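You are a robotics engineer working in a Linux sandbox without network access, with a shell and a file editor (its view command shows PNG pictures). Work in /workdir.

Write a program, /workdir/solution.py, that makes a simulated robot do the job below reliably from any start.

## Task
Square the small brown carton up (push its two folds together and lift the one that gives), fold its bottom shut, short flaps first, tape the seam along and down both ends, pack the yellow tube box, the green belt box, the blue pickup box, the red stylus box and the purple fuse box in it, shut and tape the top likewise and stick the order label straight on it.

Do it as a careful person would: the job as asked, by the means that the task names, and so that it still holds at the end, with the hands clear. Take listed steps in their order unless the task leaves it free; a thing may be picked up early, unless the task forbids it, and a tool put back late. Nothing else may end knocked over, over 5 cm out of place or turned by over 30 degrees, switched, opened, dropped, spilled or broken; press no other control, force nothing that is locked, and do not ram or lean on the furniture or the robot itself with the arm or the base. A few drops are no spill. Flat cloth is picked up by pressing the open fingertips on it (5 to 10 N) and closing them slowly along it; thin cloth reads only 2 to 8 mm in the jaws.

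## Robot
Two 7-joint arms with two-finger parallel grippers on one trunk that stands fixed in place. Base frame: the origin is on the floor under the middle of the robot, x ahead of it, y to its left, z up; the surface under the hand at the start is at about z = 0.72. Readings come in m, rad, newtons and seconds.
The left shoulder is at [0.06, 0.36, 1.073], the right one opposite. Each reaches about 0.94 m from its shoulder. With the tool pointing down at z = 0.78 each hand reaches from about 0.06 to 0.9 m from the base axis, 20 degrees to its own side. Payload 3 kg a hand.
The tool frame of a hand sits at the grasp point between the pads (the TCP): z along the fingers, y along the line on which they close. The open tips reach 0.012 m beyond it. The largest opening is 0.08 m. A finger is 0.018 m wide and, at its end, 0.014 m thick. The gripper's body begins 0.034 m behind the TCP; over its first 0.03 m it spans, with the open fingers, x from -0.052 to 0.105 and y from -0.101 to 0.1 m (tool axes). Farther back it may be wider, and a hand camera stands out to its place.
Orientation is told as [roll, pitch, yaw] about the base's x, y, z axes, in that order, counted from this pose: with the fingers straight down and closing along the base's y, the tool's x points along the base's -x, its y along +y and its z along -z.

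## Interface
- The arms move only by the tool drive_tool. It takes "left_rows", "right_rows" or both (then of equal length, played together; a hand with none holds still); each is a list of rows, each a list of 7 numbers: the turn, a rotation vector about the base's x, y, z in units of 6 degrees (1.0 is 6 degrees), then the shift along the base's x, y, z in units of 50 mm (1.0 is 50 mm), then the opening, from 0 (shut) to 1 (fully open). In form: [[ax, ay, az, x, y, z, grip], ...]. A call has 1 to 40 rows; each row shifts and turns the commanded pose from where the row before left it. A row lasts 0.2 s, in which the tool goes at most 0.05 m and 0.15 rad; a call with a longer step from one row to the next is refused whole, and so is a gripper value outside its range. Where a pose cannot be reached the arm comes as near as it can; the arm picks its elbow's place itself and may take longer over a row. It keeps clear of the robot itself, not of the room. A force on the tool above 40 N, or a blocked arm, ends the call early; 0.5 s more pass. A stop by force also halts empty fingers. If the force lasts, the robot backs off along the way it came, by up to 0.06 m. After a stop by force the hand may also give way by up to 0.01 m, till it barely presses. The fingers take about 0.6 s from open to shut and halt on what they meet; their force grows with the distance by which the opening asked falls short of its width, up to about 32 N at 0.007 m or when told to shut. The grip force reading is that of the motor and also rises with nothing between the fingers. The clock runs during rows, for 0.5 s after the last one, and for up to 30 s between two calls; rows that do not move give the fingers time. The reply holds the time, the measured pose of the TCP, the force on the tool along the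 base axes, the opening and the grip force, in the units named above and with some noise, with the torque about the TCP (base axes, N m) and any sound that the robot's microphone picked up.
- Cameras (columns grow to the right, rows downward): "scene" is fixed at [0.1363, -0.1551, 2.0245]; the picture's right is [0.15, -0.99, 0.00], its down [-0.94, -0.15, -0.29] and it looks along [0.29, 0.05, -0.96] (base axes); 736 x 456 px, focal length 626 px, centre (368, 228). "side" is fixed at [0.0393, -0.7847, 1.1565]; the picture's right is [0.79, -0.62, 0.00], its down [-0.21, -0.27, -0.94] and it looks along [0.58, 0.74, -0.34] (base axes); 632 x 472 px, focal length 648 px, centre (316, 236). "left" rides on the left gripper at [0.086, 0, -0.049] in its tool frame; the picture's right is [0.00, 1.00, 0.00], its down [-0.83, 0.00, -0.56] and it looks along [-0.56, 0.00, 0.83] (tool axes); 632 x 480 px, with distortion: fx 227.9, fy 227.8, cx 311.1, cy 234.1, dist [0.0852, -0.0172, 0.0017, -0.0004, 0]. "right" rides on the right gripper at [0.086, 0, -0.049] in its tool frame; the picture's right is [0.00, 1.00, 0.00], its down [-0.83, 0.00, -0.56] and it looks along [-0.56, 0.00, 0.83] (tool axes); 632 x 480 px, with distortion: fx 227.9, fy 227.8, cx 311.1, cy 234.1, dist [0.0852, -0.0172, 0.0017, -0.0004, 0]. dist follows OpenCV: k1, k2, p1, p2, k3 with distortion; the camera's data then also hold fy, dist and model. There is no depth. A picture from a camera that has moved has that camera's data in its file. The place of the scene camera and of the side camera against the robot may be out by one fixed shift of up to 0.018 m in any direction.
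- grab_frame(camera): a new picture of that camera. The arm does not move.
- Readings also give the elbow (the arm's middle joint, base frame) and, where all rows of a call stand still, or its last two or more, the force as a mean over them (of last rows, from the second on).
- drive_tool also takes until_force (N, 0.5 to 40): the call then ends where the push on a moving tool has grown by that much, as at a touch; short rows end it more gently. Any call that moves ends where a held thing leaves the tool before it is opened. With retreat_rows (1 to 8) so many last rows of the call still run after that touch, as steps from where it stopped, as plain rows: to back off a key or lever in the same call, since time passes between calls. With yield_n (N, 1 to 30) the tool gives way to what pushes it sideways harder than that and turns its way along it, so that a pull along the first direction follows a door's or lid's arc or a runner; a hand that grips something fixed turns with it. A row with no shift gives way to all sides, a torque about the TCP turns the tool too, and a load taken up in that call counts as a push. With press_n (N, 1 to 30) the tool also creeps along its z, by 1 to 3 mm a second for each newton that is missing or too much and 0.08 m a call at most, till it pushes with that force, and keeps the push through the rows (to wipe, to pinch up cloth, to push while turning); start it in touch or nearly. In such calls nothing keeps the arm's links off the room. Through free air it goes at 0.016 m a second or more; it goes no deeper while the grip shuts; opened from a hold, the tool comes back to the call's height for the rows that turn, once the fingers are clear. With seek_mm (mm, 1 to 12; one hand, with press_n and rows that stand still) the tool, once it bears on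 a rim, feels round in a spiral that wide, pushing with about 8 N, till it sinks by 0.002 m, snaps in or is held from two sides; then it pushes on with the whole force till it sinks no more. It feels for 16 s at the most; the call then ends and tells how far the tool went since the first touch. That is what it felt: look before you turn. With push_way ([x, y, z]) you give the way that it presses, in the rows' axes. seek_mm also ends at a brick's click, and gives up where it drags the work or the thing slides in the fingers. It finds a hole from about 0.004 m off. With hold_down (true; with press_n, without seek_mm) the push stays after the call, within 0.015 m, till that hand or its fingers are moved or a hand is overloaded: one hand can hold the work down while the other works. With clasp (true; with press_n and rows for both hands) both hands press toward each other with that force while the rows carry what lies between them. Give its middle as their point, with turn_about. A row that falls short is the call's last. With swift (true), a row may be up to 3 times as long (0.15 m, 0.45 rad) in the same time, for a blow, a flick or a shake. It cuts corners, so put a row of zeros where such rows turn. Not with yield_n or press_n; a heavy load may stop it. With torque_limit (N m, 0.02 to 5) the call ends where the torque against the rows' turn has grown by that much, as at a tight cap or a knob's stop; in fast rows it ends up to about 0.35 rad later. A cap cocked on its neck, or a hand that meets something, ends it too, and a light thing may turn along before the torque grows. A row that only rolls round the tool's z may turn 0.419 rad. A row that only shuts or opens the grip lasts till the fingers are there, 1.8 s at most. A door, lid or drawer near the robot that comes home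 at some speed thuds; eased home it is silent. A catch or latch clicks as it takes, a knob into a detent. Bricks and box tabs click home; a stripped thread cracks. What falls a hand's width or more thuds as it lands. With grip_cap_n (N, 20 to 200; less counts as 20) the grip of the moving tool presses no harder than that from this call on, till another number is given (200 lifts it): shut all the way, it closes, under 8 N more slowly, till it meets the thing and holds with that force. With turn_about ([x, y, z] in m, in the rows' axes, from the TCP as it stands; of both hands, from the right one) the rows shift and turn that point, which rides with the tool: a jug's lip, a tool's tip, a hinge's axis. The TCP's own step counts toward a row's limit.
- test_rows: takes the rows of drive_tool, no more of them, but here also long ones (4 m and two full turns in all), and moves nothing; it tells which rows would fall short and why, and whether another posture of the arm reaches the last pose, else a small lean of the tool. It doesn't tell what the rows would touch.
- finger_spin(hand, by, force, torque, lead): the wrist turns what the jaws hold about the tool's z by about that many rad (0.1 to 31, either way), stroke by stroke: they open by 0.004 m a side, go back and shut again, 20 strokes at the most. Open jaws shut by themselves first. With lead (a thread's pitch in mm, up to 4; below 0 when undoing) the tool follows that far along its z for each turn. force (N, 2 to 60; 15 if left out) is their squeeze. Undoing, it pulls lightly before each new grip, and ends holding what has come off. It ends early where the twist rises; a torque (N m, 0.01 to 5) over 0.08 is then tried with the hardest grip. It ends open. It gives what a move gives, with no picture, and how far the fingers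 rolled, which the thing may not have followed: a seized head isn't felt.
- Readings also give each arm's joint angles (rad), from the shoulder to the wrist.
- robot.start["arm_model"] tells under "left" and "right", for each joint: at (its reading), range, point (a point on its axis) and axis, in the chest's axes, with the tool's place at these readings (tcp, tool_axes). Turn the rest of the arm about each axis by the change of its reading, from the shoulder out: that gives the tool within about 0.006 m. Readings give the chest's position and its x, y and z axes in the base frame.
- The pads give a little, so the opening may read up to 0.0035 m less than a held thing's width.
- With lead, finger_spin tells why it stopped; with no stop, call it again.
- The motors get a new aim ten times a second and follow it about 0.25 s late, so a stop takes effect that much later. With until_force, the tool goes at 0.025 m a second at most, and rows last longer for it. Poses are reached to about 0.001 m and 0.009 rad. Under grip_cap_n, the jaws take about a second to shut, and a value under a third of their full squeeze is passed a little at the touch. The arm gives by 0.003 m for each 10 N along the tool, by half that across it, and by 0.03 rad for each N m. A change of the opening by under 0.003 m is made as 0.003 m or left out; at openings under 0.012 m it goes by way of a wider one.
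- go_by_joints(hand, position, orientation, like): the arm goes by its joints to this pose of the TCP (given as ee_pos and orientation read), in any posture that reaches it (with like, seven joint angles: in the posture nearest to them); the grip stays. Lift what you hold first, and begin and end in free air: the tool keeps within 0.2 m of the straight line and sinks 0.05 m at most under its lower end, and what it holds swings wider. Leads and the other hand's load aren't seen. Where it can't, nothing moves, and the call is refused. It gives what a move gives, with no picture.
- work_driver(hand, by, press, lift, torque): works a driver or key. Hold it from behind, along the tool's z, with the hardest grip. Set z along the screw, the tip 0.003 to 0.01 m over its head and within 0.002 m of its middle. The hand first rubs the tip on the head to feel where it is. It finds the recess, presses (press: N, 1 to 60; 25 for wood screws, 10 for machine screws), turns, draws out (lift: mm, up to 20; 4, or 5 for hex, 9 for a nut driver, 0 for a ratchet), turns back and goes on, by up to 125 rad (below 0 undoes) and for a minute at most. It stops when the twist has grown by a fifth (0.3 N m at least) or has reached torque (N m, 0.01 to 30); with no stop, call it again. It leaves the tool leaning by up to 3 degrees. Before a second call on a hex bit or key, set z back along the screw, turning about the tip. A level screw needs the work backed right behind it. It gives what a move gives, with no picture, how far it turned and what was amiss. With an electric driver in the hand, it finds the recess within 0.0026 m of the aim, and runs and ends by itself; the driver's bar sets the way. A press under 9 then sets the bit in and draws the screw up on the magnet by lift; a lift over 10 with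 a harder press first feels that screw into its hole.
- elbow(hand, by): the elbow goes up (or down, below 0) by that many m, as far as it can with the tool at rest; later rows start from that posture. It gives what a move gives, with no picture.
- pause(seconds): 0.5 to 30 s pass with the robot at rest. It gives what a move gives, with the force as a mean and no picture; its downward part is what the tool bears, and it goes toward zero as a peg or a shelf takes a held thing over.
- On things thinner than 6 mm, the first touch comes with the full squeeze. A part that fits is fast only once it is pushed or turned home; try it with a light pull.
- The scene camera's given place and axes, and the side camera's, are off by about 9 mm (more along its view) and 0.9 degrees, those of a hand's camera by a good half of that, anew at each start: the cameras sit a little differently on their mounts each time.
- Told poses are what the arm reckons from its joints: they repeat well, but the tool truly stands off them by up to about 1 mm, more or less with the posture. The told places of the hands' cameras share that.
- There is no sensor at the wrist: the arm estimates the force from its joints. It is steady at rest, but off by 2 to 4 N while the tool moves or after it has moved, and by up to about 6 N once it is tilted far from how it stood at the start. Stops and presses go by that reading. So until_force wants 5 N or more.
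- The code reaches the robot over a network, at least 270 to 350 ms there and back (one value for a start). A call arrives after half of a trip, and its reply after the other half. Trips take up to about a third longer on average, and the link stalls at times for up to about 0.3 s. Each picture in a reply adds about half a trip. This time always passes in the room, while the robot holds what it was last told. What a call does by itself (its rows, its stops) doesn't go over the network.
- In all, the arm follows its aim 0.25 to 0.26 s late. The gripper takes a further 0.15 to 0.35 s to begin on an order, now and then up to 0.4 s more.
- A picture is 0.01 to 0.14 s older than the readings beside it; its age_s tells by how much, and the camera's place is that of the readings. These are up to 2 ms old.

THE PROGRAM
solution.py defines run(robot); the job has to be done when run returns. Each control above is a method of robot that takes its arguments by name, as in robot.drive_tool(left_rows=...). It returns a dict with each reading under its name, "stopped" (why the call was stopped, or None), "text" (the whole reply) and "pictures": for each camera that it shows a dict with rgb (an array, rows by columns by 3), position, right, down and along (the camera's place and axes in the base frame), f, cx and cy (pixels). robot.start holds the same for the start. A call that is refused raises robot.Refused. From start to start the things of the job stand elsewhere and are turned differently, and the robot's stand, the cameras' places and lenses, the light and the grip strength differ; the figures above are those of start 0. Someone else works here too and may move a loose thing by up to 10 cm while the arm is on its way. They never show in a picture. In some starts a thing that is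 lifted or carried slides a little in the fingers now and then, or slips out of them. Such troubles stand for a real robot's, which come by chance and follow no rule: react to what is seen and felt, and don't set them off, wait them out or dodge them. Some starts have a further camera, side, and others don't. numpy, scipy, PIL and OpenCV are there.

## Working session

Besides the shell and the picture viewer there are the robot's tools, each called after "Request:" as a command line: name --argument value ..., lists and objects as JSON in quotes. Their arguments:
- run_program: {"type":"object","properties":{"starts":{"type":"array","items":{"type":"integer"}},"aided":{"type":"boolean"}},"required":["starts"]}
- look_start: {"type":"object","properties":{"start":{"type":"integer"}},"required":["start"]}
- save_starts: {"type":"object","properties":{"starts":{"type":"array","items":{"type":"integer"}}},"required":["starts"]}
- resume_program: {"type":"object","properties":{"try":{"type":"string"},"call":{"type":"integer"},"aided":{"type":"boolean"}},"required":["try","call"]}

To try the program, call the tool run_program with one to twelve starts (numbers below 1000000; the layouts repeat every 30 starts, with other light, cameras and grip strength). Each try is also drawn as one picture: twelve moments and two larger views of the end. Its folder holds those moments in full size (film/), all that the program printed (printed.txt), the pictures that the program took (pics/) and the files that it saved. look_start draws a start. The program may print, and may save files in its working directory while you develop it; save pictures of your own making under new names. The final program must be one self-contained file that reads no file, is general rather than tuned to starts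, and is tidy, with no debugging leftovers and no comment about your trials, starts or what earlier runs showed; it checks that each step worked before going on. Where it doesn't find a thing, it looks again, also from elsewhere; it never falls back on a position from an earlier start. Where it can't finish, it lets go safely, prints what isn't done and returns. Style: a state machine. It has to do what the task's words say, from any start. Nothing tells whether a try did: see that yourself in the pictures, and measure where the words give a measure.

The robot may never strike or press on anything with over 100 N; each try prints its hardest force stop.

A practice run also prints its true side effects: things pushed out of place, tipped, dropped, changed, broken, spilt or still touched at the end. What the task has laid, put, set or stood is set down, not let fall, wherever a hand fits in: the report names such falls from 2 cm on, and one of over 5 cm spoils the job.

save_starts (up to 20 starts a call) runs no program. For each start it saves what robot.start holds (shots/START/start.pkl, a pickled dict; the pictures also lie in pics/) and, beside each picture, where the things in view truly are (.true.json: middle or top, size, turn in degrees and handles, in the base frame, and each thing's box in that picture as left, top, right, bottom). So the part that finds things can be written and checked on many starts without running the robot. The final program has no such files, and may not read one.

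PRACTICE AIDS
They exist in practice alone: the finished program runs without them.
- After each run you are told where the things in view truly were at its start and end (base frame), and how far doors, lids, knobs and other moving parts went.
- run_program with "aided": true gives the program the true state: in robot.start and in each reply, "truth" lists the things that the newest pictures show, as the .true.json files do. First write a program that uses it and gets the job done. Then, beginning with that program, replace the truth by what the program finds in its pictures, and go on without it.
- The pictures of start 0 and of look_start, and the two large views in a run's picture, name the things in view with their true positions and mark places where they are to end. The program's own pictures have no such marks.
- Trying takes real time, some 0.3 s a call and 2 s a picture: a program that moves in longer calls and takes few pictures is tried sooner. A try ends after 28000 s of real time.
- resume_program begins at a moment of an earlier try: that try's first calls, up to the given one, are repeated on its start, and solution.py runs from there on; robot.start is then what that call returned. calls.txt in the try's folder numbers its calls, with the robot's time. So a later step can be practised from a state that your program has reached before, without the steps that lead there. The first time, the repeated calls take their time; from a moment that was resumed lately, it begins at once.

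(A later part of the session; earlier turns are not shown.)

```bash
cd /workdir; cat dev/mk.sh; cat tools/p.sh; cat tools/m.py; diff dev/lib.py runs/041_start0/solution.py | head -120; cat runs/041_start0/cmd.json
```

```text
#!/bin/bash
cd /workdir; (cat dev/lib.py; if [ -n "$1" ]; then echo -n "CMD="; cat runs/$1_*/cmd.json; echo; fi; cat -) > solution.py
#!/bin/bash
sed 's/ q=.*//; s/ T=\[[^]]*\]//; s/ real=[0-9.]*//; s/ stop=None//; s/ bbf=9.//; s/ fbf=9.//; s/ lbf=9.//; s/ rbf=9.//; s/ rows=[0-9]*//' /workdir/runs/$1*/printed.txt | cut -c1-${2:-220}
import sys,glob,cv2,pickle,numpy as np
# usage: m.py run cols scale [call numbers, suffix :x0,y0,x1,y1 crops]
run=sorted(glob.glob(f'/workdir/runs/{sys.argv[1]}*'))[0]; cols=int(sys.argv[2]); sc=float(sys.argv[3])
ims=[]
ids=sys.argv[4:] or [f.split('/')[-1][1:4] for f in sorted(glob.glob(run+'/p*.pkl'))]
for a in ids:
    a,_,crop=a.partition(':')
    for f in sorted(glob.glob(f'{run}/p{int(a):03d}_*.pkl')):
        i=pickle.load(open(f,'rb'))['rgb'][...,::-1].copy()
        if 'left' in f[-10:] or 'right' in f[-10:]: i=i[::-1,::-1].copy()
        if crop: x0,y0,x1,y1=map(int,crop.split(',')); i=i[y0:y1,x0:x1].copy()
        if sc!=1: i=cv2.resize(i,None,fx=sc,fy=sc,interpolation=cv2.INTER_AREA if sc<1 else cv2.INTER_CUBIC)
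        cv2.putText(i,f.split('/')[-1][:-4],(5,15),0,0.5,(0,255,255),1); ims.append(i)
h=max(i.shape[0] for i in ims); w=max(i.shape[1] for i in ims); rows=(len(ims)+cols-1)//cols
M=np.zeros((rows*h,cols*w,3),np.uint8)
for k,i in enumerate(ims): M[(k//cols)*h:(k//cols)*h+i.shape[0],(k%cols)*w:(k%cols)*w+i.shape[1]]=i
cv2.imwrite('/workdir/v/a.png',M)
247a248,259
> CMD={"202.3": {"left": [[0.3494108292528824, -0.13960663615907523, 0.8140226855682821], [[0.0, 0.22495105434386503, 0.9743700647852352], [0.0, -0.9743700647852352, 0.22495105434386503], [1.0, 0.0, -0.0]], 0.4], "right": [[0.4999, -0.4504, 1.0495], [[-0.9999980000006667, -3.9999946666695115e-06, -0.001999994666670933], [-4.235164736271502e-22, 0.9999980000006667, -0.0019999986666669333], [0.0019999986666669333, -0.001999994666670933, -0.9999960000053334]], 0.5]}, "206.3": {"left": [[0.3494108292528824, -0.13960663615907523, 0.8140226855682821], [[0.0, 0.22495105434386503, 0.9743700647852352], [0.0, -0.9743700647852352, 0.22495105434386503], [1.0, 0.0, -0.0]], 0.4], "right": [[0.5933496051828189, -0.1541039156524908, 0.896], [[-0.9743700647852352, -0.22495105434386503, 0.0], [-0.22495105434386503, 0.9743700647852352, 0.0], [0.0, 0.0, -1.0]], 0.6]}, "208.0": {"left": [[0.3494108292528824, -0.13960663615907523, 0.8140226855682821], [[0.0, 0.22495105434386503, 0.9743700647852352], [0.0, -0.9743700647852352, 0.22495105434386503], [1.0, 0.0, -0.0]], 0.4], "right": [[0.6202232320839787, -0.14789965002083674, 0.8982011373924608], [[-0.9737765048683662, -0.22495105434386506, -0.03400502486298798], [-0.22481402023953284, 0.9743700647852354, -0.007850678579297833], [0.03489949670250098, 2.618903716672066e-18, -0.9993908270190958]], 0.6]}, "209.8": {"left": [[0.3494108292528824, -0.13960663615907523, 0.8140226855682821], [[0.0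, 0.22495105434386503, 0.9743700647852352], [0.0, -0.9743700647852352, 0.22495105434386503], [1.0, 0.0, -0.0]], 0.4], "right": [[0.6485554422795665, -0.14135864390239214, 0.8941557936055944], [[-0.9530777410965205, -0.224951054343865, -0.20258292765170793], [-0.22003533408899148, 0.9743700647852351, -0.046769954059870646], [0.20791169081775931, -8.631372527949638e-18, -0.9781476007338056]], 0.6]}, "211.5": {"left": [[0.3494108292528824, -0.13960663615907523, 0.8140226855682821], [[0.0, 0.22495105434386503, 0.9743700647852352], [0.0, -0.9743700647852352, 0.22495105434386503], [1.0, 0.0, -0.0]], 0.4], "right": [[0.6731251496138789, -0.13568628001363495, 0.8862437578384231], [[-0.909652820648306, -0.22495105434386503, -0.34918300221540616], [-0.21000990125534075, 0.9743700647852354, -0.08061524809326434], [0.35836794954530027, -2.1052618639507758e-17, -0.9335804264972019]], 0.6]}, "215.0": {"left": [[0.4565915363792583, -0.11486202018125007, 0.8140226855682821], [[0.0, 0.22495105434386503, 0.9743700647852352], [0.0, -0.9743700647852352, 0.22495105434386503], [1.0, 0.0, 0.0]], 0.4], "right": [[0.6731251496138789, -0.13568628001363495, 0.8862437578384231], [[-0.909652820648306, -0.22495105434386503, -0.34918300221540616], [-0.21000990125534075, 0.9743700647852354, -0.08061524809326434], [0.35836794954530027, -2.1052618639507758e-17, -0.9335804264972019]], 0.6]}, "217.0": {"left": [[0.4565915363792583, -0.11486202018125007, 0.8140226855682821], [[0.0, 0.22495105434386503, 0.9743700647852352], [0.0, -0.9743700647852352, 0.22495105434386503], [1.0, 0.0, 0.0]], 0], "right": [[0.6731251496138789, -0.13568628001363495, 0.8862437578384231], [[-0.909652820648306, -0.22495105434386503, -0.34918300221540616], [-0.21000990125534075, 0.9743700647852354, -0.08061524809326434], [0.35836794954530027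, -2.1052618639507758e-17, -0.9335804264972019]], 0.6]}, "221.6": {"left": [[0.4565915363792583, -0.11486202018125007, 0.8140226855682821], [[0.0, 0.22495105434386503, 0.9743700647852352], [0.0, -0.9743700647852352, 0.22495105434386503], [1.0, 0.0, 0.0]], 0], "right": [[0.55, -0.45, 1.05], [[-1.0, 0.0, 0.0], [0.0, 1.0, 0.0], [0.0, 0.0, -1.0]], 0.6]}, "224.7": {"left": [[0.42724284276730784, -0.12163769998733945, 0.9131777423773871], [[0.8522032607078566, 0.22495105434386506, 0.4723839810879289], [0.1967466252709295, -0.9743700647852352, 0.10905843523046235], [0.48480962024633717, -2.7214511561696888e-17, -0.8746197071393959]], 0], "right": [[0.55, -0.45, 1.05], [[-1.0, 0.0, 0.0], [0.0, 1.0, 0.0], [0.0, 0.0, -1.0]], 0.6]}, "226.6": {"left": [[0.42724284276730784, -0.12163769998733945, 0.9011777423773871], [[0.8522032607078566, 0.22495105434386506, 0.4723839810879289], [0.1967466252709295, -0.9743700647852352, 0.10905843523046235], [0.48480962024633717, -2.7214511561696888e-17, -0.8746197071393959]], 0], "right": [[0.55, -0.45, 1.05], [[-1.0, 0.0, 0.0], [0.0, 1.0, 0.0], [0.0, 0.0, -1.0]], 0.6]}, "228.9": {"left": [[0.42724284276730784, -0.12163769998733945, 0.9011777423773871], [[0.8522032607078566, 0.22495105434386506, 0.4723839810879289], [0.1967466252709295, -0.9743700647852352, 0.10905843523046235], [0.48480962024633717, -2.7214511561696888e-17, -0.8746197071393959]], 0.4], "right": [[0.55, -0.45, 1.05], [[-1.0, 0.0, 0.0], [0.0, 1.0, 0.0], [0.0, 0.0, -1.0]], 0.6]}, "231.7": {"left": [[0.3856428531397019, -0.13124181434350704, 0.8626824088833465], [[0.16919758612316496, 0.22495105434386503, 0.9595671941035071], [0.03906234065106677, -0.9743700647852354, 0.2215335423661088], [0.9848077530122081, -6.938893903907228e-18, -0.17364817766693033]], 0.6], "right": [[0.55, -0.45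, 1.05], [[-1.0, 0.0, 0.0], [0.0, 1.0, 0.0], [0.0, 0.0, -1.0]], 0.6]}, "234.1": {"left": [[0.43841904881539484, -0.11905746951337104, 0.8531317591116653], [[0.16919758612316496, 0.22495105434386503, 0.9595671941035071], [0.03906234065106677, -0.9743700647852354, 0.2215335423661088], [0.9848077530122081, -6.938893903907228e-18, -0.17364817766693033]], 0.6], "right": [[0.55, -0.45, 1.05], [[-1.0, 0.0, 0.0], [0.0, 1.0, 0.0], [0.0, 0.0, -1.0]], 0.6]}, "236.3": {"left": [[0.43841904881539484, -0.11905746951337104, 0.8531317591116653], [[0.16919758612316496, 0.22495105434386503, 0.9595671941035071], [0.03906234065106677, -0.9743700647852354, 0.2215335423661088], [0.9848077530122081, -6.938893903907228e-18, -0.17364817766693033]], 0], "right": [[0.55, -0.45, 1.05], [[-1.0, 0.0, 0.0], [0.0, 1.0, 0.0], [0.0, 0.0, -1.0]], 0.6]}, "240.3": {"left": [[0.5185197906153621, -0.1005647561461968, 0.883575961234939], [[0.9595671941035071, 0.22495105434386503, -0.16919758612316507], [0.2215335423661088, -0.9743700647852352, -0.039062340651066785], [-0.17364817766693044, 1.3165902791167745e-17, -0.984807753012208]], 0], "right": [[0.55, -0.45, 1.05], [[-1.0, 0.0, 0.0], [0.0, 1.0, 0.0], [0.0, 0.0, -1.0]], 0.6]}, "242.3": {"left": [[0.5185197906153621, -0.1005647561461968, 0.871575961234939], [[0.9595671941035071, 0.22495105434386503, -0.16919758612316507], [0.2215335423661088, -0.9743700647852352, -0.039062340651066785], [-0.17364817766693044, 1.3165902791167745e-17, -0.984807753012208]], 0], "right": [[0.55, -0.45, 1.05], [[-1.0, 0.0, 0.0], [0.0, 1.0, 0.0], [0.0, 0.0, -1.0]], 0.6]}, "244.1": {"left": [[0.5185197906153621, -0.1005647561461968, 0.871575961234939], [[0.9595671941035071, 0.22495105434386503, -0.16919758612316507], [0.2215335423661088, -0.9743700647852352, -0.039062340651066785],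 [-0.17364817766693044, 1.3165902791167745e-17, -0.984807753012208]], 0.3], "right": [[0.55, -0.45, 1.05], [[-1.0, 0.0, 0.0], [0.0, 1.0, 0.0], [0.0, 0.0, -1.0]], 0.6]}, "245.7": {"left": [[0.5362855371582945, -0.09646321037783478, 0.9749807753012207], [[0.9595671941035071, 0.22495105434386503, -0.16919758612316507], [0.2215335423661088, -0.9743700647852352, -0.039062340651066785], [-0.17364817766693044, 1.3165902791167745e-17, -0.984807753012208]], 0.3], "right": [[0.55, -0.45, 1.05], [[-1.0, 0.0, 0.0], [0.0, 1.0, 0.0], [0.0, 0.0, -1.0]], 0.6]}}
> def run(robot):
>     b=Bot(robot); b.pic('scene'); c,phi=upright(b)
>     TT={n:b.truth(n) for n in SLOT}; print({n:T is None for n,T in TT.items()})
>     for n,v in {'yellow tube box':(0.679,0.102,0.747,0.085,0.034,0.034),'green belt box':(0.599,0.103,0.741,0.075,0.045,0.022),'blue pickup box':(0.514,0.148,0.747,0.048,0.048,0.034),'red stylus box':(0.513,0.068,0.743,0.036,0.03,0.026),'purple fuse box':(0.434,0.104,0.741,0.055,0.03,0.022)}.items(): TT[n]=dict(centre=v[:3],size=v[3:],yaw=-90)
>     b.move(left=[(b.p['left']+V(0,0.1,0.02),ori(yaw=-90),0)],tag='')
>     spread(b,c,phi)
>     b.move(right=[(V(0.5,-0.5,1.05),ori())],tag=''); b.pic('scene'); c,phi=upright(b)
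>     for n in SLOT: pack(b,c,phi,n,TT[n])
>     b.move(left=[(b.p['left']+V(0,0.1,0.05),ori(yaw=-90),0)],grip_cap_n=200,tag=''); b.pic('scene'); c,phi=upright(b)
>     fold_short(b,c,phi,0.814,-1,skew=0); fold_short(b,c,phi,0.814,1,skew=0); b.pic('side'); c,phi=upright(b)
>     close_long(b,c,phi,0.818,-100); upright(b)
{"250.1": {"left": [[0.5362855371582945, 0.0035367896221652206, 0.9949807753012208], [[-2.220446049250313e-16, 1.0, 0.0], [1.0, 2.220446049250313e-16, 0.0], [0.0, 0.0, -1.0]], 0], "right": [[0.55, -0.45, 1.05], [[-1.0, 0.0, 0.0], [0.0, 1.0, 0.0], [0.0, 0.0, -1.0]], 0.6]}, "255.1": {"left": [[0.48727713294240044, -0.1292585755950442, 0.885679257800106], [[-0.2038748922539495, 0.9743700647852351, 0.09506842356354185], [0.8830791771702637, 0.22495105434386503, -0.41178658307170884], [-0.42261826174069944, -2.7755575615628914e-17, -0.9063077870366499]], 0], "right": [[0.5088340345904285, -0.2226317750077945, 0.885679257800106], [[0.2038748922539495, -0.9743700647852351, -0.09506842356354185], [-0.8830791771702637, -0.22495105434386503, 0.41178658307170884], [-0.42261826174069944, -2.7755575615628914e-17, -0.9063077870366499]], 0]}, "258.9": {"left": [[0.47389667473084013, -0.07130144366480354, 0.7925401703168414], [[-0.2215335423661088, 0.9743700647852354, 0.039062340651066785], [0.9595671941035071, 0.22495105434386503, -0.16919758612316496], [-0.17364817766693036, 6.938893903907228e-18, -0.9848077530122081]], 0], "right": [[0.5222144928019888, -0.28058890693803507, 0.7925401703168414], [[0.2215335423661088, -0.9743700647852354, -0.039062340651066785], [-0.9595671941035071, -0.22495105434386503, 0.16919758612316496], [-0.17364817766693036, 6.938893903907228e-18, -0.9848077530122081]], 0]}, "261.9": {"left": [[0.4725828616895153, -0.0656106941729854, 0.9658238860133342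], [[-0.2215335423661088, 0.9743700647852354, 0.039062340651066785], [0.9595671941035071, 0.22495105434386503, -0.16919758612316496], [-0.17364817766693036, 6.938893903907228e-18, -0.9848077530122081]], 0], "right": [[0.5235283058433136, -0.28627965642985326, 0.9658238860133342], [[0.2215335423661088, -0.9743700647852354, -0.039062340651066785], [-0.9595671941035071, -0.22495105434386503, 0.16919758612316496], [-0.17364817766693036, 6.938893903907228e-18, -0.9848077530122081]], 0]}, "265.8": {"left": [[0.4725828616895153, -0.0656106941729854, 0.9658238860133342], [[-0.2215335423661088, 0.9743700647852354, 0.039062340651066785], [0.9595671941035071, 0.22495105434386503, -0.16919758612316496], [-0.17364817766693036, 6.938893903907228e-18, -0.9848077530122081]], 0], "right": [[0.5, -0.5, 1.05], [[-1.0, 0.0, 0.0], [0.0, 1.0, 0.0], [0.0, 0.0, -1.0]], 0]}, "269.8": {"left": [[0.679, 0.10999999999999999, 0.766], [[-2.220446049250313e-16, 1.0, 0.0], [1.0, 2.220446049250313e-16, 0.0], [0.0, 0.0, -1.0]], 0.625], "right": [[0.5, -0.5, 1.05], [[-1.0, 0.0, 0.0], [0.0, 1.0, 0.0], [0.0, 0.0, -1.0]], 0]}, "272.4": {"left": [[0.679, 0.10999999999999999, 0.766], [[-2.220446049250313e-16, 1.0, 0.0], [1.0, 2.220446049250313e-16, 0.0], [0.0, 0.0, -1.0]], 0], "right": [[0.5, -0.5, 1.05], [[-1.0, 0.0, 0.0], [0.0, 1.0, 0.0], [0.0, 0.0, -1.0]], 0]}, "278.4": {"left": [[0.5455466289271033, -0.13803992450896155, 0.787], [[-0.9743700647852352, -0.22495105434386503, 0.0], [-0.22495105434386503, 0.9743700647852352, 0.0], [0.0, 0.0, -1.0]], 0], "right": [[0.5, -0.5, 1.05], [[-1.0, 0.0, 0.0], [0.0, 1.0, 0.0], [0.0, 0.0, -1.0]], 0]}, "280.3": {"left": [[0.5455466289271033, -0.13803992450896155, 0.787], [[-0.9743700647852352, -0.22495105434386503, 0.0], [-0.22495105434386503, 0.9743700647852352, 0.0], [0.0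, 0.0, -1.0]], 0.51], "right": [[0.5, -0.5, 1.05], [[-1.0, 0.0, 0.0], [0.0, 1.0, 0.0], [0.0, 0.0, -1.0]], 0]}, "281.9": {"left": [[0.5455466289271033, -0.13803992450896155, 0.93], [[-0.9743700647852352, -0.22495105434386503, 0.0], [-0.22495105434386503, 0.9743700647852352, 0.0], [0.0, 0.0, -1.0]], 0.51], "right": [[0.5, -0.5, 1.05], [[-1.0, 0.0, 0.0], [0.0, 1.0, 0.0], [0.0, 0.0, -1.0]], 0]}, "287.3": {"left": [[0.599, 0.11099999999999999, 0.754], [[-2.220446049250313e-16, 1.0, 0.0], [1.0, 2.220446049250313e-16, 0.0], [0.0, 0.0, -1.0]], 0.7625], "right": [[0.5, -0.5, 1.05], [[-1.0, 0.0, 0.0], [0.0, 1.0, 0.0], [0.0, 0.0, -1.0]], 0]}, "289.9": {"left": [[0.599, 0.11099999999999999, 0.754], [[-2.220446049250313e-16, 1.0, 0.0], [1.0, 2.220446049250313e-16, 0.0], [0.0, 0.0, -1.0]], 0], "right": [[0.5, -0.5, 1.05], [[-1.0, 0.0, 0.0], [0.0, 1.0, 0.0], [0.0, 0.0, -1.0]], 0]}, "296.0": {"left": [[0.5563442795356087, -0.18480968761865282, 0.787], [[-0.9743700647852352, -0.22495105434386503, 0.0], [-0.22495105434386503, 0.9743700647852352, 0.0], [0.0, 0.0, -1.0]], 0], "right": [[0.5, -0.5, 1.05], [[-1.0, 0.0, 0.0], [0.0, 1.0, 0.0], [0.0, 0.0, -1.0]], 0]}, "298.4": {"left": [[0.5563442795356087, -0.18480968761865282, 0.787], [[-0.9743700647852352, -0.22495105434386503, 0.0], [-0.22495105434386503, 0.9743700647852352, 0.0], [0.0, 0.0, -1.0]], 0.64], "right": [[0.5, -0.5, 1.05], [[-1.0, 0.0, 0.0], [0.0, 1.0, 0.0], [0.0, 0.0, -1.0]], 0]}, "300.0": {"left": [[0.5563442795356087, -0.18480968761865282, 0.93], [[-0.9743700647852352, -0.22495105434386503, 0.0], [-0.22495105434386503, 0.9743700647852352, 0.0], [0.0, 0.0, -1.0]], 0.64], "right": [[0.5, -0.5, 1.05], [[-1.0, 0.0, 0.0], [0.0, 1.0, 0.0], [0.0, 0.0, -1.0]], 0]}, "305.3": {"left": [[0.514, 0.152, 0.766], [[-2.220446049250313e-16, 1.0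, 0.0], [1.0, 2.220446049250313e-16, 0.0], [0.0, 0.0, -1.0]], 0.8], "right": [[0.5, -0.5, 1.05], [[-1.0, 0.0, 0.0], [0.0, 1.0, 0.0], [0.0, 0.0, -1.0]], 0]}, "308.0": {"left": [[0.514, 0.152, 0.766], [[-2.220446049250313e-16, 1.0, 0.0], [1.0, 2.220446049250313e-16, 0.0], [0.0, 0.0, -1.0]], 0], "right": [[0.5, -0.5, 1.05], [[-1.0, 0.0, 0.0], [0.0, 1.0, 0.0], [0.0, 0.0, -1.0]], 0]}, "313.4": {"left": [[0.4769666416429734, -0.1610569908752165, 0.787], [[0.9743700647852352, 0.22495105434386503, -0.0], [0.22495105434386503, -0.9743700647852352, -0.0], [0.0, 0.0, -1.0]], 0], "right": [[0.5, -0.5, 1.05], [[-1.0, 0.0, 0.0], [0.0, 1.0, 0.0], [0.0, 0.0, -1.0]], 0]}, "315.1": {"left": [[0.4769666416429734, -0.1610569908752165, 0.787], [[0.9743700647852352, 0.22495105434386503, -0.0], [0.22495105434386503, -0.9743700647852352, -0.0], [0.0, 0.0, -1.0]], 0.6799999999999999], "right": [[0.5, -0.5, 1.05], [[-1.0, 0.0, 0.0], [0.0, 1.0, 0.0], [0.0, 0.0, -1.0]], 0]}, "316.9": {"left": [[0.4769666416429734, -0.1610569908752165, 0.93], [[0.9743700647852352, 0.22495105434386503, -0.0], [0.22495105434386503, -0.9743700647852352, -0.0], [0.0, 0.0, -1.0]], 0.6799999999999999], "right": [[0.5, -0.5, 1.05], [[-1.0, 0.0, 0.0], [0.0, 1.0, 0.0], [0.0, 0.0, -1.0]], 0]}, "321.7": {"left": [[0.513, 0.068, 0.758], [[-2.220446049250313e-16, 1.0, 0.0], [1.0, 2.220446049250313e-16, 0.0], [0.0, 0.0, -1.0]], 0.575], "right": [[0.5, -0.5, 1.05], [[-1.0, 0.0, 0.0], [0.0, 1.0, 0.0], [0.0, 0.0, -1.0]], 0]}, "324.5": {"left": [[0.513, 0.068, 0.758], [[-2.220446049250313e-16, 1.0, 0.0], [1.0, 2.220446049250313e-16, 0.0], [0.0, 0.0, -1.0]], 0], "right": [[0.5, -0.5, 1.05], [[-1.0, 0.0, 0.0], [0.0, 1.0, 0.0], [0.0, 0.0, -1.0]], 0]}, "330.6": {"left": [[0.5388056183694745, -0.1888588065968424, 0.789], [[-0.9743700647852352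, -0.22495105434386503, 0.0], [-0.22495105434386503, 0.9743700647852352, 0.0], [0.0, 0.0, -1.0]], 0], "right": [[0.5, -0.5, 1.05], [[-1.0, 0.0, 0.0], [0.0, 1.0, 0.0], [0.0, 0.0, -1.0]], 0]}, "332.4": {"left": [[0.5388056183694745, -0.1888588065968424, 0.789], [[-0.9743700647852352, -0.22495105434386503, 0.0], [-0.22495105434386503, 0.9743700647852352, 0.0], [0.0, 0.0, -1.0]], 0.46125], "right": [[0.5, -0.5, 1.05], [[-1.0, 0.0, 0.0], [0.0, 1.0, 0.0], [0.0, 0.0, -1.0]], 0]}, "334.1": {"left": [[0.5388056183694745, -0.1888588065968424, 0.93], [[-0.9743700647852352, -0.22495105434386503, 0.0], [-0.22495105434386503, 0.9743700647852352, 0.0], [0.0, 0.0, -1.0]], 0.46125], "right": [[0.5, -0.5, 1.05], [[-1.0, 0.0, 0.0], [0.0, 1.0, 0.0], [0.0, 0.0, -1.0]], 0]}, "339.4": {"left": [[0.434, 0.11199999999999999, 0.754], [[-2.220446049250313e-16, 1.0, 0.0], [1.0, 2.220446049250313e-16, 0.0], [0.0, 0.0, -1.0]], 0.575], "right": [[0.5, -0.5, 1.05], [[-1.0, 0.0, 0.0], [0.0, 1.0, 0.0], [0.0, 0.0, -1.0]], 0]}, "342.3": {"left": [[0.434, 0.11199999999999999, 0.754], [[-2.220446049250313e-16, 1.0, 0.0], [1.0, 2.220446049250313e-16, 0.0], [0.0, 0.0, -1.0]], 0], "right": [[0.5, -0.5, 1.05], [[-1.0, 0.0, 0.0], [0.0, 1.0, 0.0], [0.0, 0.0, -1.0]], 0]}, "347.7": {"left": [[0.48776429225147894, -0.20782675398490777, 0.787], [[0.9743700647852352, 0.22495105434386503, -0.0], [0.22495105434386503, -0.9743700647852352, -0.0], [0.0, 0.0, -1.0]], 0], "right": [[0.5, -0.5, 1.05], [[-1.0, 0.0, 0.0], [0.0, 1.0, 0.0], [0.0, 0.0, -1.0]], 0]}, "351.0": {"left": [[0.48776429225147894, -0.20782675398490777, 0.787], [[0.9743700647852352, 0.22495105434386503, -0.0], [0.22495105434386503, -0.9743700647852352, -0.0], [0.0, 0.0, -1.0]], 0.46125], "right": [[0.5, -0.5, 1.05], [[-1.0, 0.0, 0.0], [0.0, 1.0, 0.0], [0.0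, 0.0, -1.0]], 0]}, "352.6": {"left": [[0.48776429225147894, -0.20782675398490777, 0.93], [[0.9743700647852352, 0.22495105434386503, -0.0], [0.22495105434386503, -0.9743700647852352, -0.0], [0.0, 0.0, -1.0]], 0.46125], "right": [[0.5, -0.5, 1.05], [[-1.0, 0.0, 0.0], [0.0, 1.0, 0.0], [0.0, 0.0, -1.0]], 0]}, "355.9": {"left": [[0.48776429225147894, -0.10782675398490776, 0.9800000000000001], [[-2.220446049250313e-16, 1.0, 0.0], [1.0, 2.220446049250313e-16, 0.0], [0.0, 0.0, -1.0]], 0], "right": [[0.5, -0.5, 1.05], [[-1.0, 0.0, 0.0], [0.0, 1.0, 0.0], [0.0, 0.0, -1.0]], 0]}, "361.1": {"left": [[0.5527817832062504, -0.1408577456648076, 0.8037377712088056], [[-0.23663532174578927, 0.9702957262759966, -0.05029839035996438], [0.9490924366591315, 0.2419218955996678, 0.20173582504328824], [0.20791169081775937, 0.0, -0.9781476007338057]], 0], "right": [[0.5, -0.5, 1.05], [[-1.0, 0.0, 0.0], [0.0, 1.0, 0.0], [0.0, 0.0, -1.0]], 0]}, "362.9": {"left": [[0.5504232071607539, -0.14144580471978505, 0.9257377712088056], [[-0.23663532174578927, 0.9702957262759966, -0.05029839035996438], [0.9490924366591315, 0.2419218955996678, 0.20173582504328824], [0.20791169081775937, 0.0, -0.9781476007338057]], 0], "right": [[0.5, -0.5, 1.05], [[-1.0, 0.0, 0.0], [0.0, 1.0, 0.0], [0.0, 0.0, -1.0]], 0]}, "367.6": {"left": [[0.46267860720296977, -0.16332299058753322, 0.8037377712088056], [[-0.23663532174578927, 0.9702957262759966, -0.05029839035996438], [0.9490924366591315, 0.2419218955996678, 0.20173582504328824], [0.20791169081775937, 0.0, -0.9781476007338057]], 0], "right": [[0.5, -0.5, 1.05], [[-1.0, 0.0, 0.0], [0.0, 1.0, 0.0], [0.0, 0.0, -1.0]], 0]}, "369.4": {"left": [[0.4650371832484663, -0.16273493153255578, 0.9257377712088056], [[-0.23663532174578927, 0.9702957262759966, -0.05029839035996438], [0.9490924366591315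, 0.2419218955996678, 0.20173582504328824], [0.20791169081775937, 0.0, -0.9781476007338057]], 0], "right": [[0.5, -0.5, 1.05], [[-1.0, 0.0, 0.0], [0.0, 1.0, 0.0], [0.0, 0.0, -1.0]], 0]}, "374.9": {"left": [[0.5096173305810524, -0.15917834941930212, 0.8286089764261655], [[-0.2531632279912454, 0.9659258262890685, 0.05381150528310302], [0.944818029471471, 0.2588190451025209, -0.20082727174830148], [-0.20791169081775934, 0.0, -0.9781476007338057]], 1], "right": [[0.49739086452197806, -0.3453707551991966, 0.7990601204854649], [[0.21201214989665476, -0.9659258262890684, -0.14845250554968456], [-0.791240115236224, -0.2588190451025209, 0.5540322932223234], [-0.5735764363510462, -2.7755575615628914e-17, -0.8191520442889918]], 0]}, "376.8": {"left": [[0.5096173305810524, -0.15917834941930212, 0.8286089764261655], [[-0.2531632279912454, 0.9659258262890685, 0.05381150528310302], [0.944818029471471, 0.2588190451025209, -0.20082727174830148], [-0.20791169081775934, 0.0, -0.9781476007338057]], 1], "right": [[0.49375795297551667, -0.3318125447283991, 0.8342157965774142], [[0.21201214989665476, -0.9659258262890684, -0.14845250554968456], [-0.791240115236224, -0.2588190451025209, 0.5540322932223234], [-0.5735764363510462, -2.7755575615628914e-17, -0.8191520442889918]], 0]}, "378.9": {"left": [[0.5096173305810524, -0.15917834941930212, 0.8286089764261655], [[-0.2531632279912454, 0.9659258262890685, 0.05381150528310302], [0.944818029471471, 0.2588190451025209, -0.20082727174830148], [-0.20791169081775934, 0.0, -0.9781476007338057]], 1], "right": [[0.5430631368843405, -0.2806400558387969, 0.8746063830816679], [[0.21201214989665476, -0.9659258262890684, -0.14845250554968456], [-0.791240115236224, -0.2588190451025209, 0.5540322932223234], [-0.5735764363510462, -2.7755575615628914e-17, -0.8191520442889918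]], 0]}, "380.5": {"left": [[0.5096173305810524, -0.15917834941930212, 0.8286089764261655], [[-0.2531632279912454, 0.9659258262890685, 0.05381150528310302], [0.944818029471471, 0.2588190451025209, -0.20082727174830148], [-0.20791169081775934, 0.0, -0.9781476007338057]], 1], "right": [[0.575571198066985, -0.23733443360828155, 0.8766928741517417], [[0.2057924052899523, -0.9659258262890683, -0.15696109082430823], [-0.7680277123539079, -0.25881904510252085, 0.5857867657677512], [-0.6064510853988135, -1.3877787807814457e-17, -0.7951207964948477]], 0]}, "382.2": {"left": [[0.5096173305810524, -0.15917834941930212, 0.8286089764261655], [[-0.2531632279912454, 0.9659258262890685, 0.05381150528310302], [0.944818029471471, 0.2588190451025209, -0.20082727174830148], [-0.20791169081775934, 0.0, -0.9781476007338057]], 1], "right": [[0.604290692410385, -0.20340788147722172, 0.8619077557573187], [[0.19234003410293868, -0.9659258262890684, -0.17318374458667046], [-0.7178227796016975, -0.25881904510252085, 0.6463305338424854], [-0.6691306063588582, 1.3877787807814457e-17, -0.7431448254773942]], 0]}, "383.4": {"left": [[0.5096173305810524, -0.15917834941930212, 0.8286089764261655], [[-0.2531632279912454, 0.9659258262890685, 0.05381150528310302], [0.944818029471471, 0.2588190451025209, -0.20082727174830148], [-0.20791169081775934, 0.0, -0.9781476007338057]], 1], "right": [[0.5984180201334618, -0.18149077016354284, 0.8626719641705273], [[0.19234003410293868, -0.9659258262890684, -0.17318374458667046], [-0.7178227796016975, -0.25881904510252085, 0.6463305338424854], [-0.6691306063588582, 1.3877787807814457e-17, -0.7431448254773942]], 0]}, "385.2": {"left": [[0.4918097188229799, -0.09271943757671477, 0.9257377712088056], [[-0.2531632279912454, 0.9659258262890685, 0.05381150528310302], [0.944818029471471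, 0.2588190451025209, -0.20082727174830148], [-0.20791169081775934, 0.0, -0.9781476007338057]], 1], "right": [[0.5984180201334618, -0.18149077016354284, 0.8626719641705273], [[0.19234003410293868, -0.9659258262890684, -0.17318374458667046], [-0.7178227796016975, -0.25881904510252085, 0.6463305338424854], [-0.6691306063588582, 1.3877787807814457e-17, -0.7431448254773942]], 0]}, "388.9": {"left": [[0.40008402418877054, -0.04017223272901784, 0.829060120485465], [[-0.21201214989665476, 0.9659258262890684, 0.14845250554968456], [0.791240115236224, 0.2588190451025209, -0.5540322932223234], [-0.5735764363510462, -2.7755575615628914e-17, -0.8191520442889918]], 0], "right": [[0.5942375155563333, -0.165888914680425, 0.8296089764261655], [[0.2531632279912454, -0.9659258262890685, -0.05381150528310302], [-0.944818029471471, -0.2588190451025209, 0.20082727174830148], [-0.20791169081775934, 0.0, -0.9781476007338057]], 0]}, "391.5": {"left": [[0.4157954273558983, -0.0988079876069374, 0.8746063830816679], [[-0.21201214989665476, 0.9659258262890684, 0.14845250554968456], [0.791240115236224, 0.2588190451025209, -0.5540322932223234], [-0.5735764363510462, -2.7755575615628914e-17, -0.8191520442889918]], 0], "right": [[0.5942375155563333, -0.165888914680425, 0.8296089764261655], [[0.2531632279912454, -0.9659258262890685, -0.05381150528310302], [-0.944818029471471, -0.2588190451025209, 0.20082727174830148], [-0.20791169081775934, 0.0, -0.9781476007338057]], 0]}, "393.0": {"left": [[0.4247561631622331, -0.13224990890938018, 0.8796816134511664], [[-0.23456971600980456, 0.9659258262890682, 0.10938165494661505], [0.875426098065593, 0.25881904510252085, -0.40821789367673483], [-0.42261826174069944, 0.0, -0.9063077870366499]], 0], "right": [[0.5942375155563333, -0.165888914680425, 0.8296089764261655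], [[0.2531632279912454, -0.9659258262890685, -0.05381150528310302], [-0.944818029471471, -0.2588190451025209, 0.20082727174830148], [-0.20791169081775934, 0.0, -0.9781476007338057]], 0]}, "396.2": {"left": [[0.4432081287047664, -0.18651074745261573, 0.872595604831949], [[-0.9512512425641978, -0.2588190451025209, 0.16773125949652065], [-0.25488700224417893, 0.9659258262890684, 0.044943455527547804], [-0.1736481776669304, -6.938893903907228e-18, -0.9848077530122081]], 0], "right": [[0.5942375155563333, -0.165888914680425, 0.8296089764261655], [[0.2531632279912454, -0.9659258262890685, -0.05381150528310302], [-0.944818029471471, -0.2588190451025209, 0.20082727174830148], [-0.20791169081775934, 0.0, -0.9781476007338057]], 0]}, "398.4": {"left": [[0.4464378044739712, -0.19856406151526199, 0.8333805266351488], [[-0.9512512425641978, -0.2588190451025209, 0.16773125949652065], [-0.25488700224417893, 0.9659258262890684, 0.044943455527547804], [-0.1736481776669304, -6.938893903907228e-18, -0.9848077530122081]], 0], "right": [[0.5942375155563333, -0.165888914680425, 0.8296089764261655], [[0.2531632279912454, -0.9659258262890685, -0.05381150528310302], [-0.944818029471471, -0.2588190451025209, 0.20082727174830148], [-0.20791169081775934, 0.0, -0.9781476007338057]], 0]}, "399.8": {"left": [[0.4464378044739712, -0.19856406151526199, 0.8293805266351488], [[-0.9512512425641978, -0.2588190451025209, 0.16773125949652065], [-0.25488700224417893, 0.9659258262890684, 0.044943455527547804], [-0.1736481776669304, -6.938893903907228e-18, -0.9848077530122081]], 0], "right": [[0.5942375155563333, -0.165888914680425, 0.8296089764261655], [[0.2531632279912454, -0.9659258262890685, -0.05381150528310302], [-0.944818029471471, -0.2588190451025209, 0.20082727174830148], [-0.20791169081775934, 0.0, -0.9781476007338057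]], 0]}, "401.6": {"left": [[0.4464378044739712, -0.19856406151526199, 0.8293805266351488], [[-0.9512512425641978, -0.2588190451025209, 0.16773125949652065], [-0.25488700224417893, 0.9659258262890684, 0.044943455527547804], [-0.1736481776669304, -6.938893903907228e-18, -0.9848077530122081]], 0], "right": [[0.6330603723217114, -0.31077778862378524, 0.9296089764261655], [[0.2531632279912454, -0.9659258262890685, -0.05381150528310302], [-0.944818029471471, -0.2588190451025209, 0.20082727174830148], [-0.20791169081775934, 0.0, -0.9781476007338057]], 0]}}
```

```bash
cd /workdir; tools/p.sh 041 170 | tail -62
```

```text
[46] pic side 
     pose [ 0.5152 -0.1801  0.    ] 105.0 2.5
[47] both left+right t=374.9 
     l p=[0.5068, -0.1598, 0.8282] e=[-2.8 -0.6 -0.4] er=[-0.  -0.   0.1] F=[-0.6, 1.5, 2.3] w=0.08 gf=0.0
     r p=[0.4983, -0.3441, 0.7989] e=[ 0.9  1.3 -0.2] er=[-0.1 -0.   0.1] F=[-0.2, 0.4, -1.1] w=0.0 gf=24.7
[48] pic side 
     A C[0.536, -0.246, 0.775] yaw-165.0 tilt90 btf=-78 bw=92 ftf=-77 ltf=91 rtf=91 rw=88
[49] both right t=376.8 
     l p=[0.5069, -0.1599, 0.8284] e=[-2.7 -0.7 -0.2] er=[-0.  -0.   0.1] F=[-0.1, 0.9, 2.0] w=0.08 gf=0.0
     r p=[0.4947, -0.3298, 0.8339] e=[ 0.9  2.  -0.3] er=[-0.2  0.   0.1] F=[1.5, 2.3, -1.3] w=0.0 gf=24.9
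     A C[0.536, -0.246, 0.775] yaw-165.0 tilt90 btf=-78 bw=92 ftf=-70 ltf=91 rtf=91 rw=88
[50] both right t=378.9 
     l p=[0.5074, -0.1595, 0.8284] e=[-2.2 -0.3 -0.2] er=[-0.  -0.   0.2] F=[-0.2, 1.9, 2.4] w=0.0798 gf=0.0
     r p=[0.5445, -0.2791, 0.8742] e=[ 1.4  1.5 -0.4] er=[-0.2  0.   0.1] F=[-0.2, -0.2, -1.9] w=0.0 gf=25.7
     A C[0.538, -0.245, 0.777] yaw-164.0 tilt91 btf=-78 bw=92 ftf=-23 ltf=92 rtf=92 rw=88
[51] both right t=380.5 
     l p=[0.5074, -0.1602, 0.8289] e=[-2.2 -1.   0.3] er=[-0.1 -0.1  0.1] F=[2.2, 0.3, 2.4] w=0.08 gf=0.0
     r p=[0.5768, -0.236, 0.8764] e=[ 1.2  1.3 -0.3] er=[-0.3 -0.1  0.3] F=[-0.8, -0.7, -1.8] w=0.0 gf=25.5
     A C[0.539, -0.245, 0.776] yaw-164.0 tilt90 btf=-78 bw=92 ftf=15 ltf=91 rtf=92 rw=88
[52] both right t=382.2 
     l p=[0.5071, -0.1599, 0.8287] e=[-2.5 -0.7  0.1] er=[0.  0.  0.1] F=[1.0, 0.5, 3.6] w=0.08 gf=0.0
     r p=[0.6055, -0.202, 0.8621] e=[1.2 1.4 0.2] er=[-0.   0.1  0.1] F=[-0.9, 0.7, 1.1] w=0.0 gf=24.6
     A C[0.54, -0.244, 0.775] yaw-164.0 tilt90 btf=-78 bw=92 ftf=44 ltf=91 lw=88 rtf=91
[53] both right t=383.4 
     l p=[0.506, -0.1596, 0.8279] e=[-3.6 -0.4 -0.7] er=[0.1 0.1 0.1] F=[-0.9, 2.1, 3.1] w=0.08 gf=0.1
     r p=[0.6001, -0.1822, 0.8627] e=[ 1.7 -0.7  0. ] er=[-0.1 -0.  -0. ] F=[2.6, -0.1, 0.7] w=0.0 gf=24.6
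     A C[0.543, -0.234, 0.775] yaw-159.0 tilt90 btf=-78 bw=92 ftf=49 ltf=92 lw=88 rtf=92
[54] both left t=385.2 
     l p=[0.4895, -0.0933, 0.9249] e=[-2.3 -0.6 -0.8] er=[-0.1 -0.   0.1] F=[0.4, -0.3, -0.8] w=0.08 gf=0.0
     r p=[0.5995, -0.1807, 0.8628] e=[1.1 0.8 0.1] er=[-0.   0.1  0. ] F=[0.4, 1.1, 1.8] w=0.0 gf=24.8
     A C[0.543, -0.233, 0.775] yaw-159.0 tilt90 btf=-78 bw=92 ftf=49 ltf=88 lw=88
[55] both left+right t=388.9 
     l p=[0.3984, -0.0407, 0.8281] e=[-1.7 -0.5 -1. ] er=[ 0.1  0.2 -0.3] F=[0.4, -0.7, -0.1] w=0.0 gf=24.9
     r p=[0.5956, -0.1635, 0.8337] e=[1.4 2.4 4.1] er=[ 0.1  0.1 -0.1] F=[-3.1, 0.8, 10.1] w=0.0 gf=25.2
     A C[0.544, -0.232, 0.775] yaw-159.0 tilt90 btf=-78 bw=92 ftf=90 ltf=90 lw=88
[56] both left t=391.5 
     l p=[0.4135, -0.0996, 0.8738] e=[-2.3 -0.8 -0.8] er=[ 0.1  0.2 -0.2] F=[0.6, 1.9, -3.2] w=0.0 gf=25.1
     r p=[0.5969, -0.1638, 0.8343] e=[2.7 2.1 4.7] er=[0. 0. 0.] F=[-1.6, 0.2, 11.0] w=0.0 gf=25.0
     A C[0.547, -0.235, 0.777] yaw-156.0 tilt90 btf=-24 bw=92 ftf=90 ltf=90 lw=88 rtf=90
[57] both left t=393.0 
     l p=[0.4225, -0.1324, 0.8783] e=[-2.3 -0.2 -1.4] er=[-0.3  0.3 -0.1] F=[0.3, 3.1, -1.4] w=0.0 gf=25.1
     r p=[0.5968, -0.1651, 0.834] e=[2.6 0.8 4.4] er=[-0.1  0.  -0.1] F=[-3.6, -3.1, 10.0] w=0.0 gf=24.9
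     A C[0.55, -0.239, 0.776] yaw-154.0 tilt90 btf=4 bw=92 ftf=90 ltf=90 lw=88 rtf=90
[58] both left t=396.2 
     l p=[0.4403, -0.1875, 0.8714] e=[-2.9 -1.  -1.2] er=[0.2 0.1 0.1] F=[-1.3, 2.2, 0.6] w=0.0 gf=24.9
     r p=[0.597, -0.1652, 0.8337] e=[2.8 0.7 4.1] er=[-0.1 -0.  -0.1] F=[-1.5, -2.9, 9.3] w=0.0 gf=24.8
[59] pic side 
     A C[0.552, -0.24, 0.775] yaw-152.0 tilt90 btf=54 ftf=90 ltf=90 lw=88 rtf=90 rw=88
[60] both left t=398.4 
     l p=[0.4459, -0.1993, 0.8344] e=[-0.5 -0.7  1. ] er=[-0.2 -0.1 -0. ] F=[3.1, 0.7, 4.6] w=0.0 gf=24.9
     r p=[0.5971, -0.1649, 0.8338] e=[2.9 1.  4.2] er=[-0.1 -0.  -0.1] F=[-1.2, -2.6, 9.4] w=0.0 gf=25.5
     A C[0.553, -0.24, 0.775] yaw-152.0 tilt90 btf=89 ftf=90 ltf=90 lw=88 rtf=90 rw=88
[61] both left t=399.8 
     l p=[0.4462, -0.1993, 0.8331] e=[-0.2 -0.7  3.7] er=[-0.1 -0.1 -0.1] F=[1.23, 3.15, 10.42] w=0.0 gf=25.2
     r p=[0.5971, -0.1648, 0.8338] e=[2.9 1.1 4.2] er=[-0.1 -0.  -0.1] F=[-0.99, -3.11, 9.0] w=0.0 gf=25.1
     A C[0.553, -0.24, 0.775] yaw-152.0 tilt90 btf=90 ftf=90 ltf=90 lw=88 rtf=90 rw=88
[62] both right t=401.6 
     l p=[0.4463, -0.1994, 0.8332] e=[-0.1 -0.8  3.8] er=[-0.2 -0.1 -0.1] F=[0.3, 4.1, 11.1] w=0.0 gf=24.6
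     r p=[0.6343, -0.309, 0.9301] e=[1.2 1.8 0.5] er=[0.2 0.2 0. ] F=[0.9, -0.3, -0.3] w=0.0 gf=25.6
[63] pic side 
     A C[0.553, -0.24, 0.775] yaw-152.0 tilt90 btf=90 bw=92 ftf=47 rtf=90 rw=88
     pose [ 0.5179 -0.1805  0.    ] 118.0 2.5
```

```bash
cd /workdir; sed -n '/^def run/,$p' runs/036_start0/solution.py; echo ------; sed -n '/^def run/,$p' runs/037_start0/solution.py | head -20; echo -----; sed -n '/^def run/,$p' runs/040_start0/solution.py
```

```text
def run(robot):
    b=Bot(robot); b.g['left']=0; b.g['right']=0
    phi=104; c=V(0.5142,-0.177,0.887); L=azim(phi); t=np.cross(Z,L)
    G=lambda s,z,e: gun0(c+t*s+Z*z,phi,e)
    b.p['right'],b.R['right']=G(-0.128,-0.05,90); b.p['left']=b.p['left']+V(0.0005,-0.0013,-0.003)
    rt=b.R['right'].T@(c-t*0.128-Z*0.05-b.p['right'])
    def go(*W,v=0.05,hold=1,**kw):
        b.move(right=[G(*w) for w in W],v=v,hold=hold,tag=str(np.round(W[-1],4)),**kw)
        r=b.pos('right')+b.ori('right')@rt-c; d=r-t*W[-1][0]-Z*W[-1][1]
        print('      roller s=%.1f z=%.1f defl s=%.1f z=%.1f'%(r@t*1e3,r[2]*1e3,d@t*1e3,d[2]*1e3),'er %.2f'%(np.degrees(rotvec(b.ori('right')@b.R['right'].T))@L),'w',b.last['right_gripper_width'],b.last['right_grasp_force'],b.last['right_wrist_force'],b.last['right_ft_torque'])
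        return r@t,r[2]
    go((-0.125,-0.066,113),hold=1)
    go((-0.1095,-0.066,113),v=0.03,hold=3)
    go((-0.1095,-0.045,113),v=0.03,hold=1)
    go((-0.1095,-0.004,113),(-0.107,0.005,110),(-0.1,0.0095,100),(-0.09,0.009,85),(-0.05,0.009,85))
    b.move(left=[(b.p['left']+Z*0.03,None,1),(b.p['left']+Z*0.05+L*0.12,)],tag='')
    p,R=view(c-t*0.1-Z*0.03,unit(-L+1.0*t-0.6*Z),Z,0.19)
    b.move(left=[(p,R,1)],tag=''); b.pic('left')
    go((0.04,0.009,80),v=0.1)
    R=hand(L,45); P=c+0.052*L-t*0.0
    b.move(left=[tip(P+L*0.06+Z*0.06,R,1,x=0.009),tip(P+Z*0.01,R,1,x=0.009),tip(P-Z*0.006,R,1,x=0.009)],v=[0.2,0.1,0.03],tag='')
    go((0.095,0.0098,75),(0.11,0.0098,70),(0.125,0.0,55),(0.125,-0.02,30),(0.125,-0.03,30),v=0.1,hold=2)
    go((0.1105,-0.03,30),v=0.03,hold=2); b.pic('scene')
    go((0.1105,-0.066,30),v=0.03,hold=2)
    go((0.115,-0.068,45),(0.118,-0.072,53))
    go((0.16,-0.05,55),(0.16,0.1,80),v=0.15); b.pic('side'); b.ang()
------
def run(robot):
    b=Bot(robot); b.g['left']=1; b.g['right']=0; b.q=True
    phi=104; c=V(0.515,-0.178,0.887); L=azim(phi); t=np.cross(Z,L)
    p,R=gun0(c-t*0.0+Z*0.05,phi,90)
    b.move(left=[(b.p['left']+Z*0.05+L*0.02,),(c+Z*0.1+L*0.15,hand(L,0))],right=[(None,),(p-L*0.22,R)],tag='both')
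    b.move(right=[(V(0.59,-0.521,1.0),ori()),(V(0.59,-0.521,0.79),),(V(0.59,-0.521,0.7755),)],v=[.2,.2,.03],hold=1,tag='right')
    b.move(right=[(None,None,0.5)],hold=3,tag='right')
    b.move(right=[(V(0.59,-0.521,0.9),),(V(0.55,-0.45,1.0),)],left=[tip(c+Z*0.06,hand(L,0),1),tip(c+Z*0.012,hand(L,0))],tag='both'); b.pic('scene'); b.show('gun'); b.ang(); c0,_,_=cpose(b)
    b.move(left=tip(c-Z*0.003,hand(L,0)),v=0.03,hold=1,tag='left')
    phi=90; c=V(0.52,-0.17,0.887); L=azim(phi); t=np.cross(Z,L)
    b.move(left=tip(c-Z*0.003,hand(L,0)),v=0.05,w=0.3,hold=1,tag='left')
    b.move(left=[tip(c+Z*0.08,hand(L,0))],tag='left'); b.pic('scene'); b.ang(); c,phi,sk=cpose(b); c[2]=0
    W=roll(phi)
    both(b,[W(0,0.03,c+Z*0.98,70),W(0,0.03,c+Z*0.9),W(0,0.012,c+Z*0.835)])
    both(b,[W(0,-0.0025,c+Z*0.835)],v=0.03,hold=2); b.pic('side'); b.ang()
    both(b,[W(0,-0.0025,c+Z*0.9)],v=0.1,hold=1); b.ang()
    both(b,[W(a,-0.0025,c+Z*0.93) for a in (15,30,45,60,90)],hold=1); b.pic('side'); b.ang()
    both(b,[W(a,-0.0025,c+Z*0.93) for a in (120,135,150,165)]+[W(180,-0.0025,c+Z*0.88)],hold=1); b.pic('side'); b.ang()
    both(b,[W(180,-0.0025,c+Z*0.795),W(180,-0.0025,c+Z*0.782)],v=[0.15,0.03],hold=1); b.ang()
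    both(b,[W(180,0.015,c+Z*0.782),W(180,0.05,c+Z*0.86)],v=[0.05,0.2]); b.pic('side'); b.ang(); cpose(b)
-----
def run(robot):
    b=Bot(robot); b.g['left']=1; b.g['right']=0.5
    phi=103; c=V(0.5154,-0.1721,0); L=azim(phi); t=np.cross(Z,L); M=c+Z*0.8085; M2=c+Z*0.834; U=turnB(phi,10)
    piv=c-t*0.099+Z*0.73; A=29
    def top(a,pre):
        Q=rot(L,a); return tip(piv+Q@(t*0.028+Z*(0.157-pre)),rot(L,max(0,a-8))@hand(t,0)@rot(Z,0),0.6,x=0.009)
    P=piv+rot(L,A)@(t*0.196)+L*0.069-t*0.028-Z*0.011; Rp=axes(-t,Z); M1=piv+rot(L,A)@(M-piv)
    def W(psi,M,back=0):
        Q=rot(L,psi-A); return M+Q@(P-M1+t*back),Q@Rp
    b.move(left=[(V(0.40,-0.05,1.04),ori(yaw=-90),0.4),(P+t*0.06+Z*0.15,rot(L,45)@Rp),(P+t*0.11+Z*0.02,Rp),(P+t*0.11,)],tag='left')
    b.move(right=[top(0,-0.06),top(0,-0.012),top(0,0.003)],v=[0.2,0.08,0.03],hold=1,tag='both'); b.ang()
    for As in ((3,6,10),(15,20),(25,A)):
        b.move(right=[top(a,0.003) for a in As],v=0.06,hold=1,tag='right'); b.ang()
    b.pic('side'); b.pic('left')
    b.move(left=[W(A,M1,0.04),W(A,M1)],v=[0.15,0.06],hold=1,tag='both'); b.ang()
    b.move(left=(None,None,0),hold=3,tag='both'); b.pic('side'); b.pic('left'); b.ang()
    if b.last['left_gripper_width']<0.001: return
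    b.move(right=[top(A,-0.05),(V(0.55,-0.45,1.05),ori())],tag='both'); b.ang()
    b.move(left=[W(A,M1+Z*0.02),W(60,M+Z*0.08),W(90,M2+Z*0.03),W(90,M2+Z*0.012)],hold=1,tag='left'); b.pic('side'); b.ang()
    b.move(left=[W(90,M2)],v=0.03,hold=1,tag='left'); b.ang()
    b.move(left=(None,None,0.4),hold=2,tag='left'); b.ang()
    b.move(left=[W(90,M2,0.06),(*U(20,M2+Z*0.06,0.06),0.6),U(0,M2,0.05)],hold=1,tag='left'); b.pic('left'); b.ang()
    b.move(left=U(0,M2,-0.005),v=0.08,hold=1,tag='left'); b.ang()
    b.move(left=(None,None,0),hold=3,tag='left'); b.ang()
    if b.last['left_gripper_width']<0.001: return
    b.move(left=[U(0,M2+Z*0.04,-0.005),U(45,M2+Z*0.05,-0.005),U(90,M2+Z*0.03,-0.005),U(90,M+Z*0.012,-0.005)],hold=1,tag='left'); b.pic('side'); b.ang()
    b.move(left=[U(90,M,-0.005)],v=0.03,hold=1,tag='left'); b.ang()
    b.move(left=(None,None,0.3),hold=2,tag='left')
    b.move(left=[U(90,M,0.1)],tag='left'); b.pic('side'); b.pic('scene'); b.ang(); b.show('carton')
```

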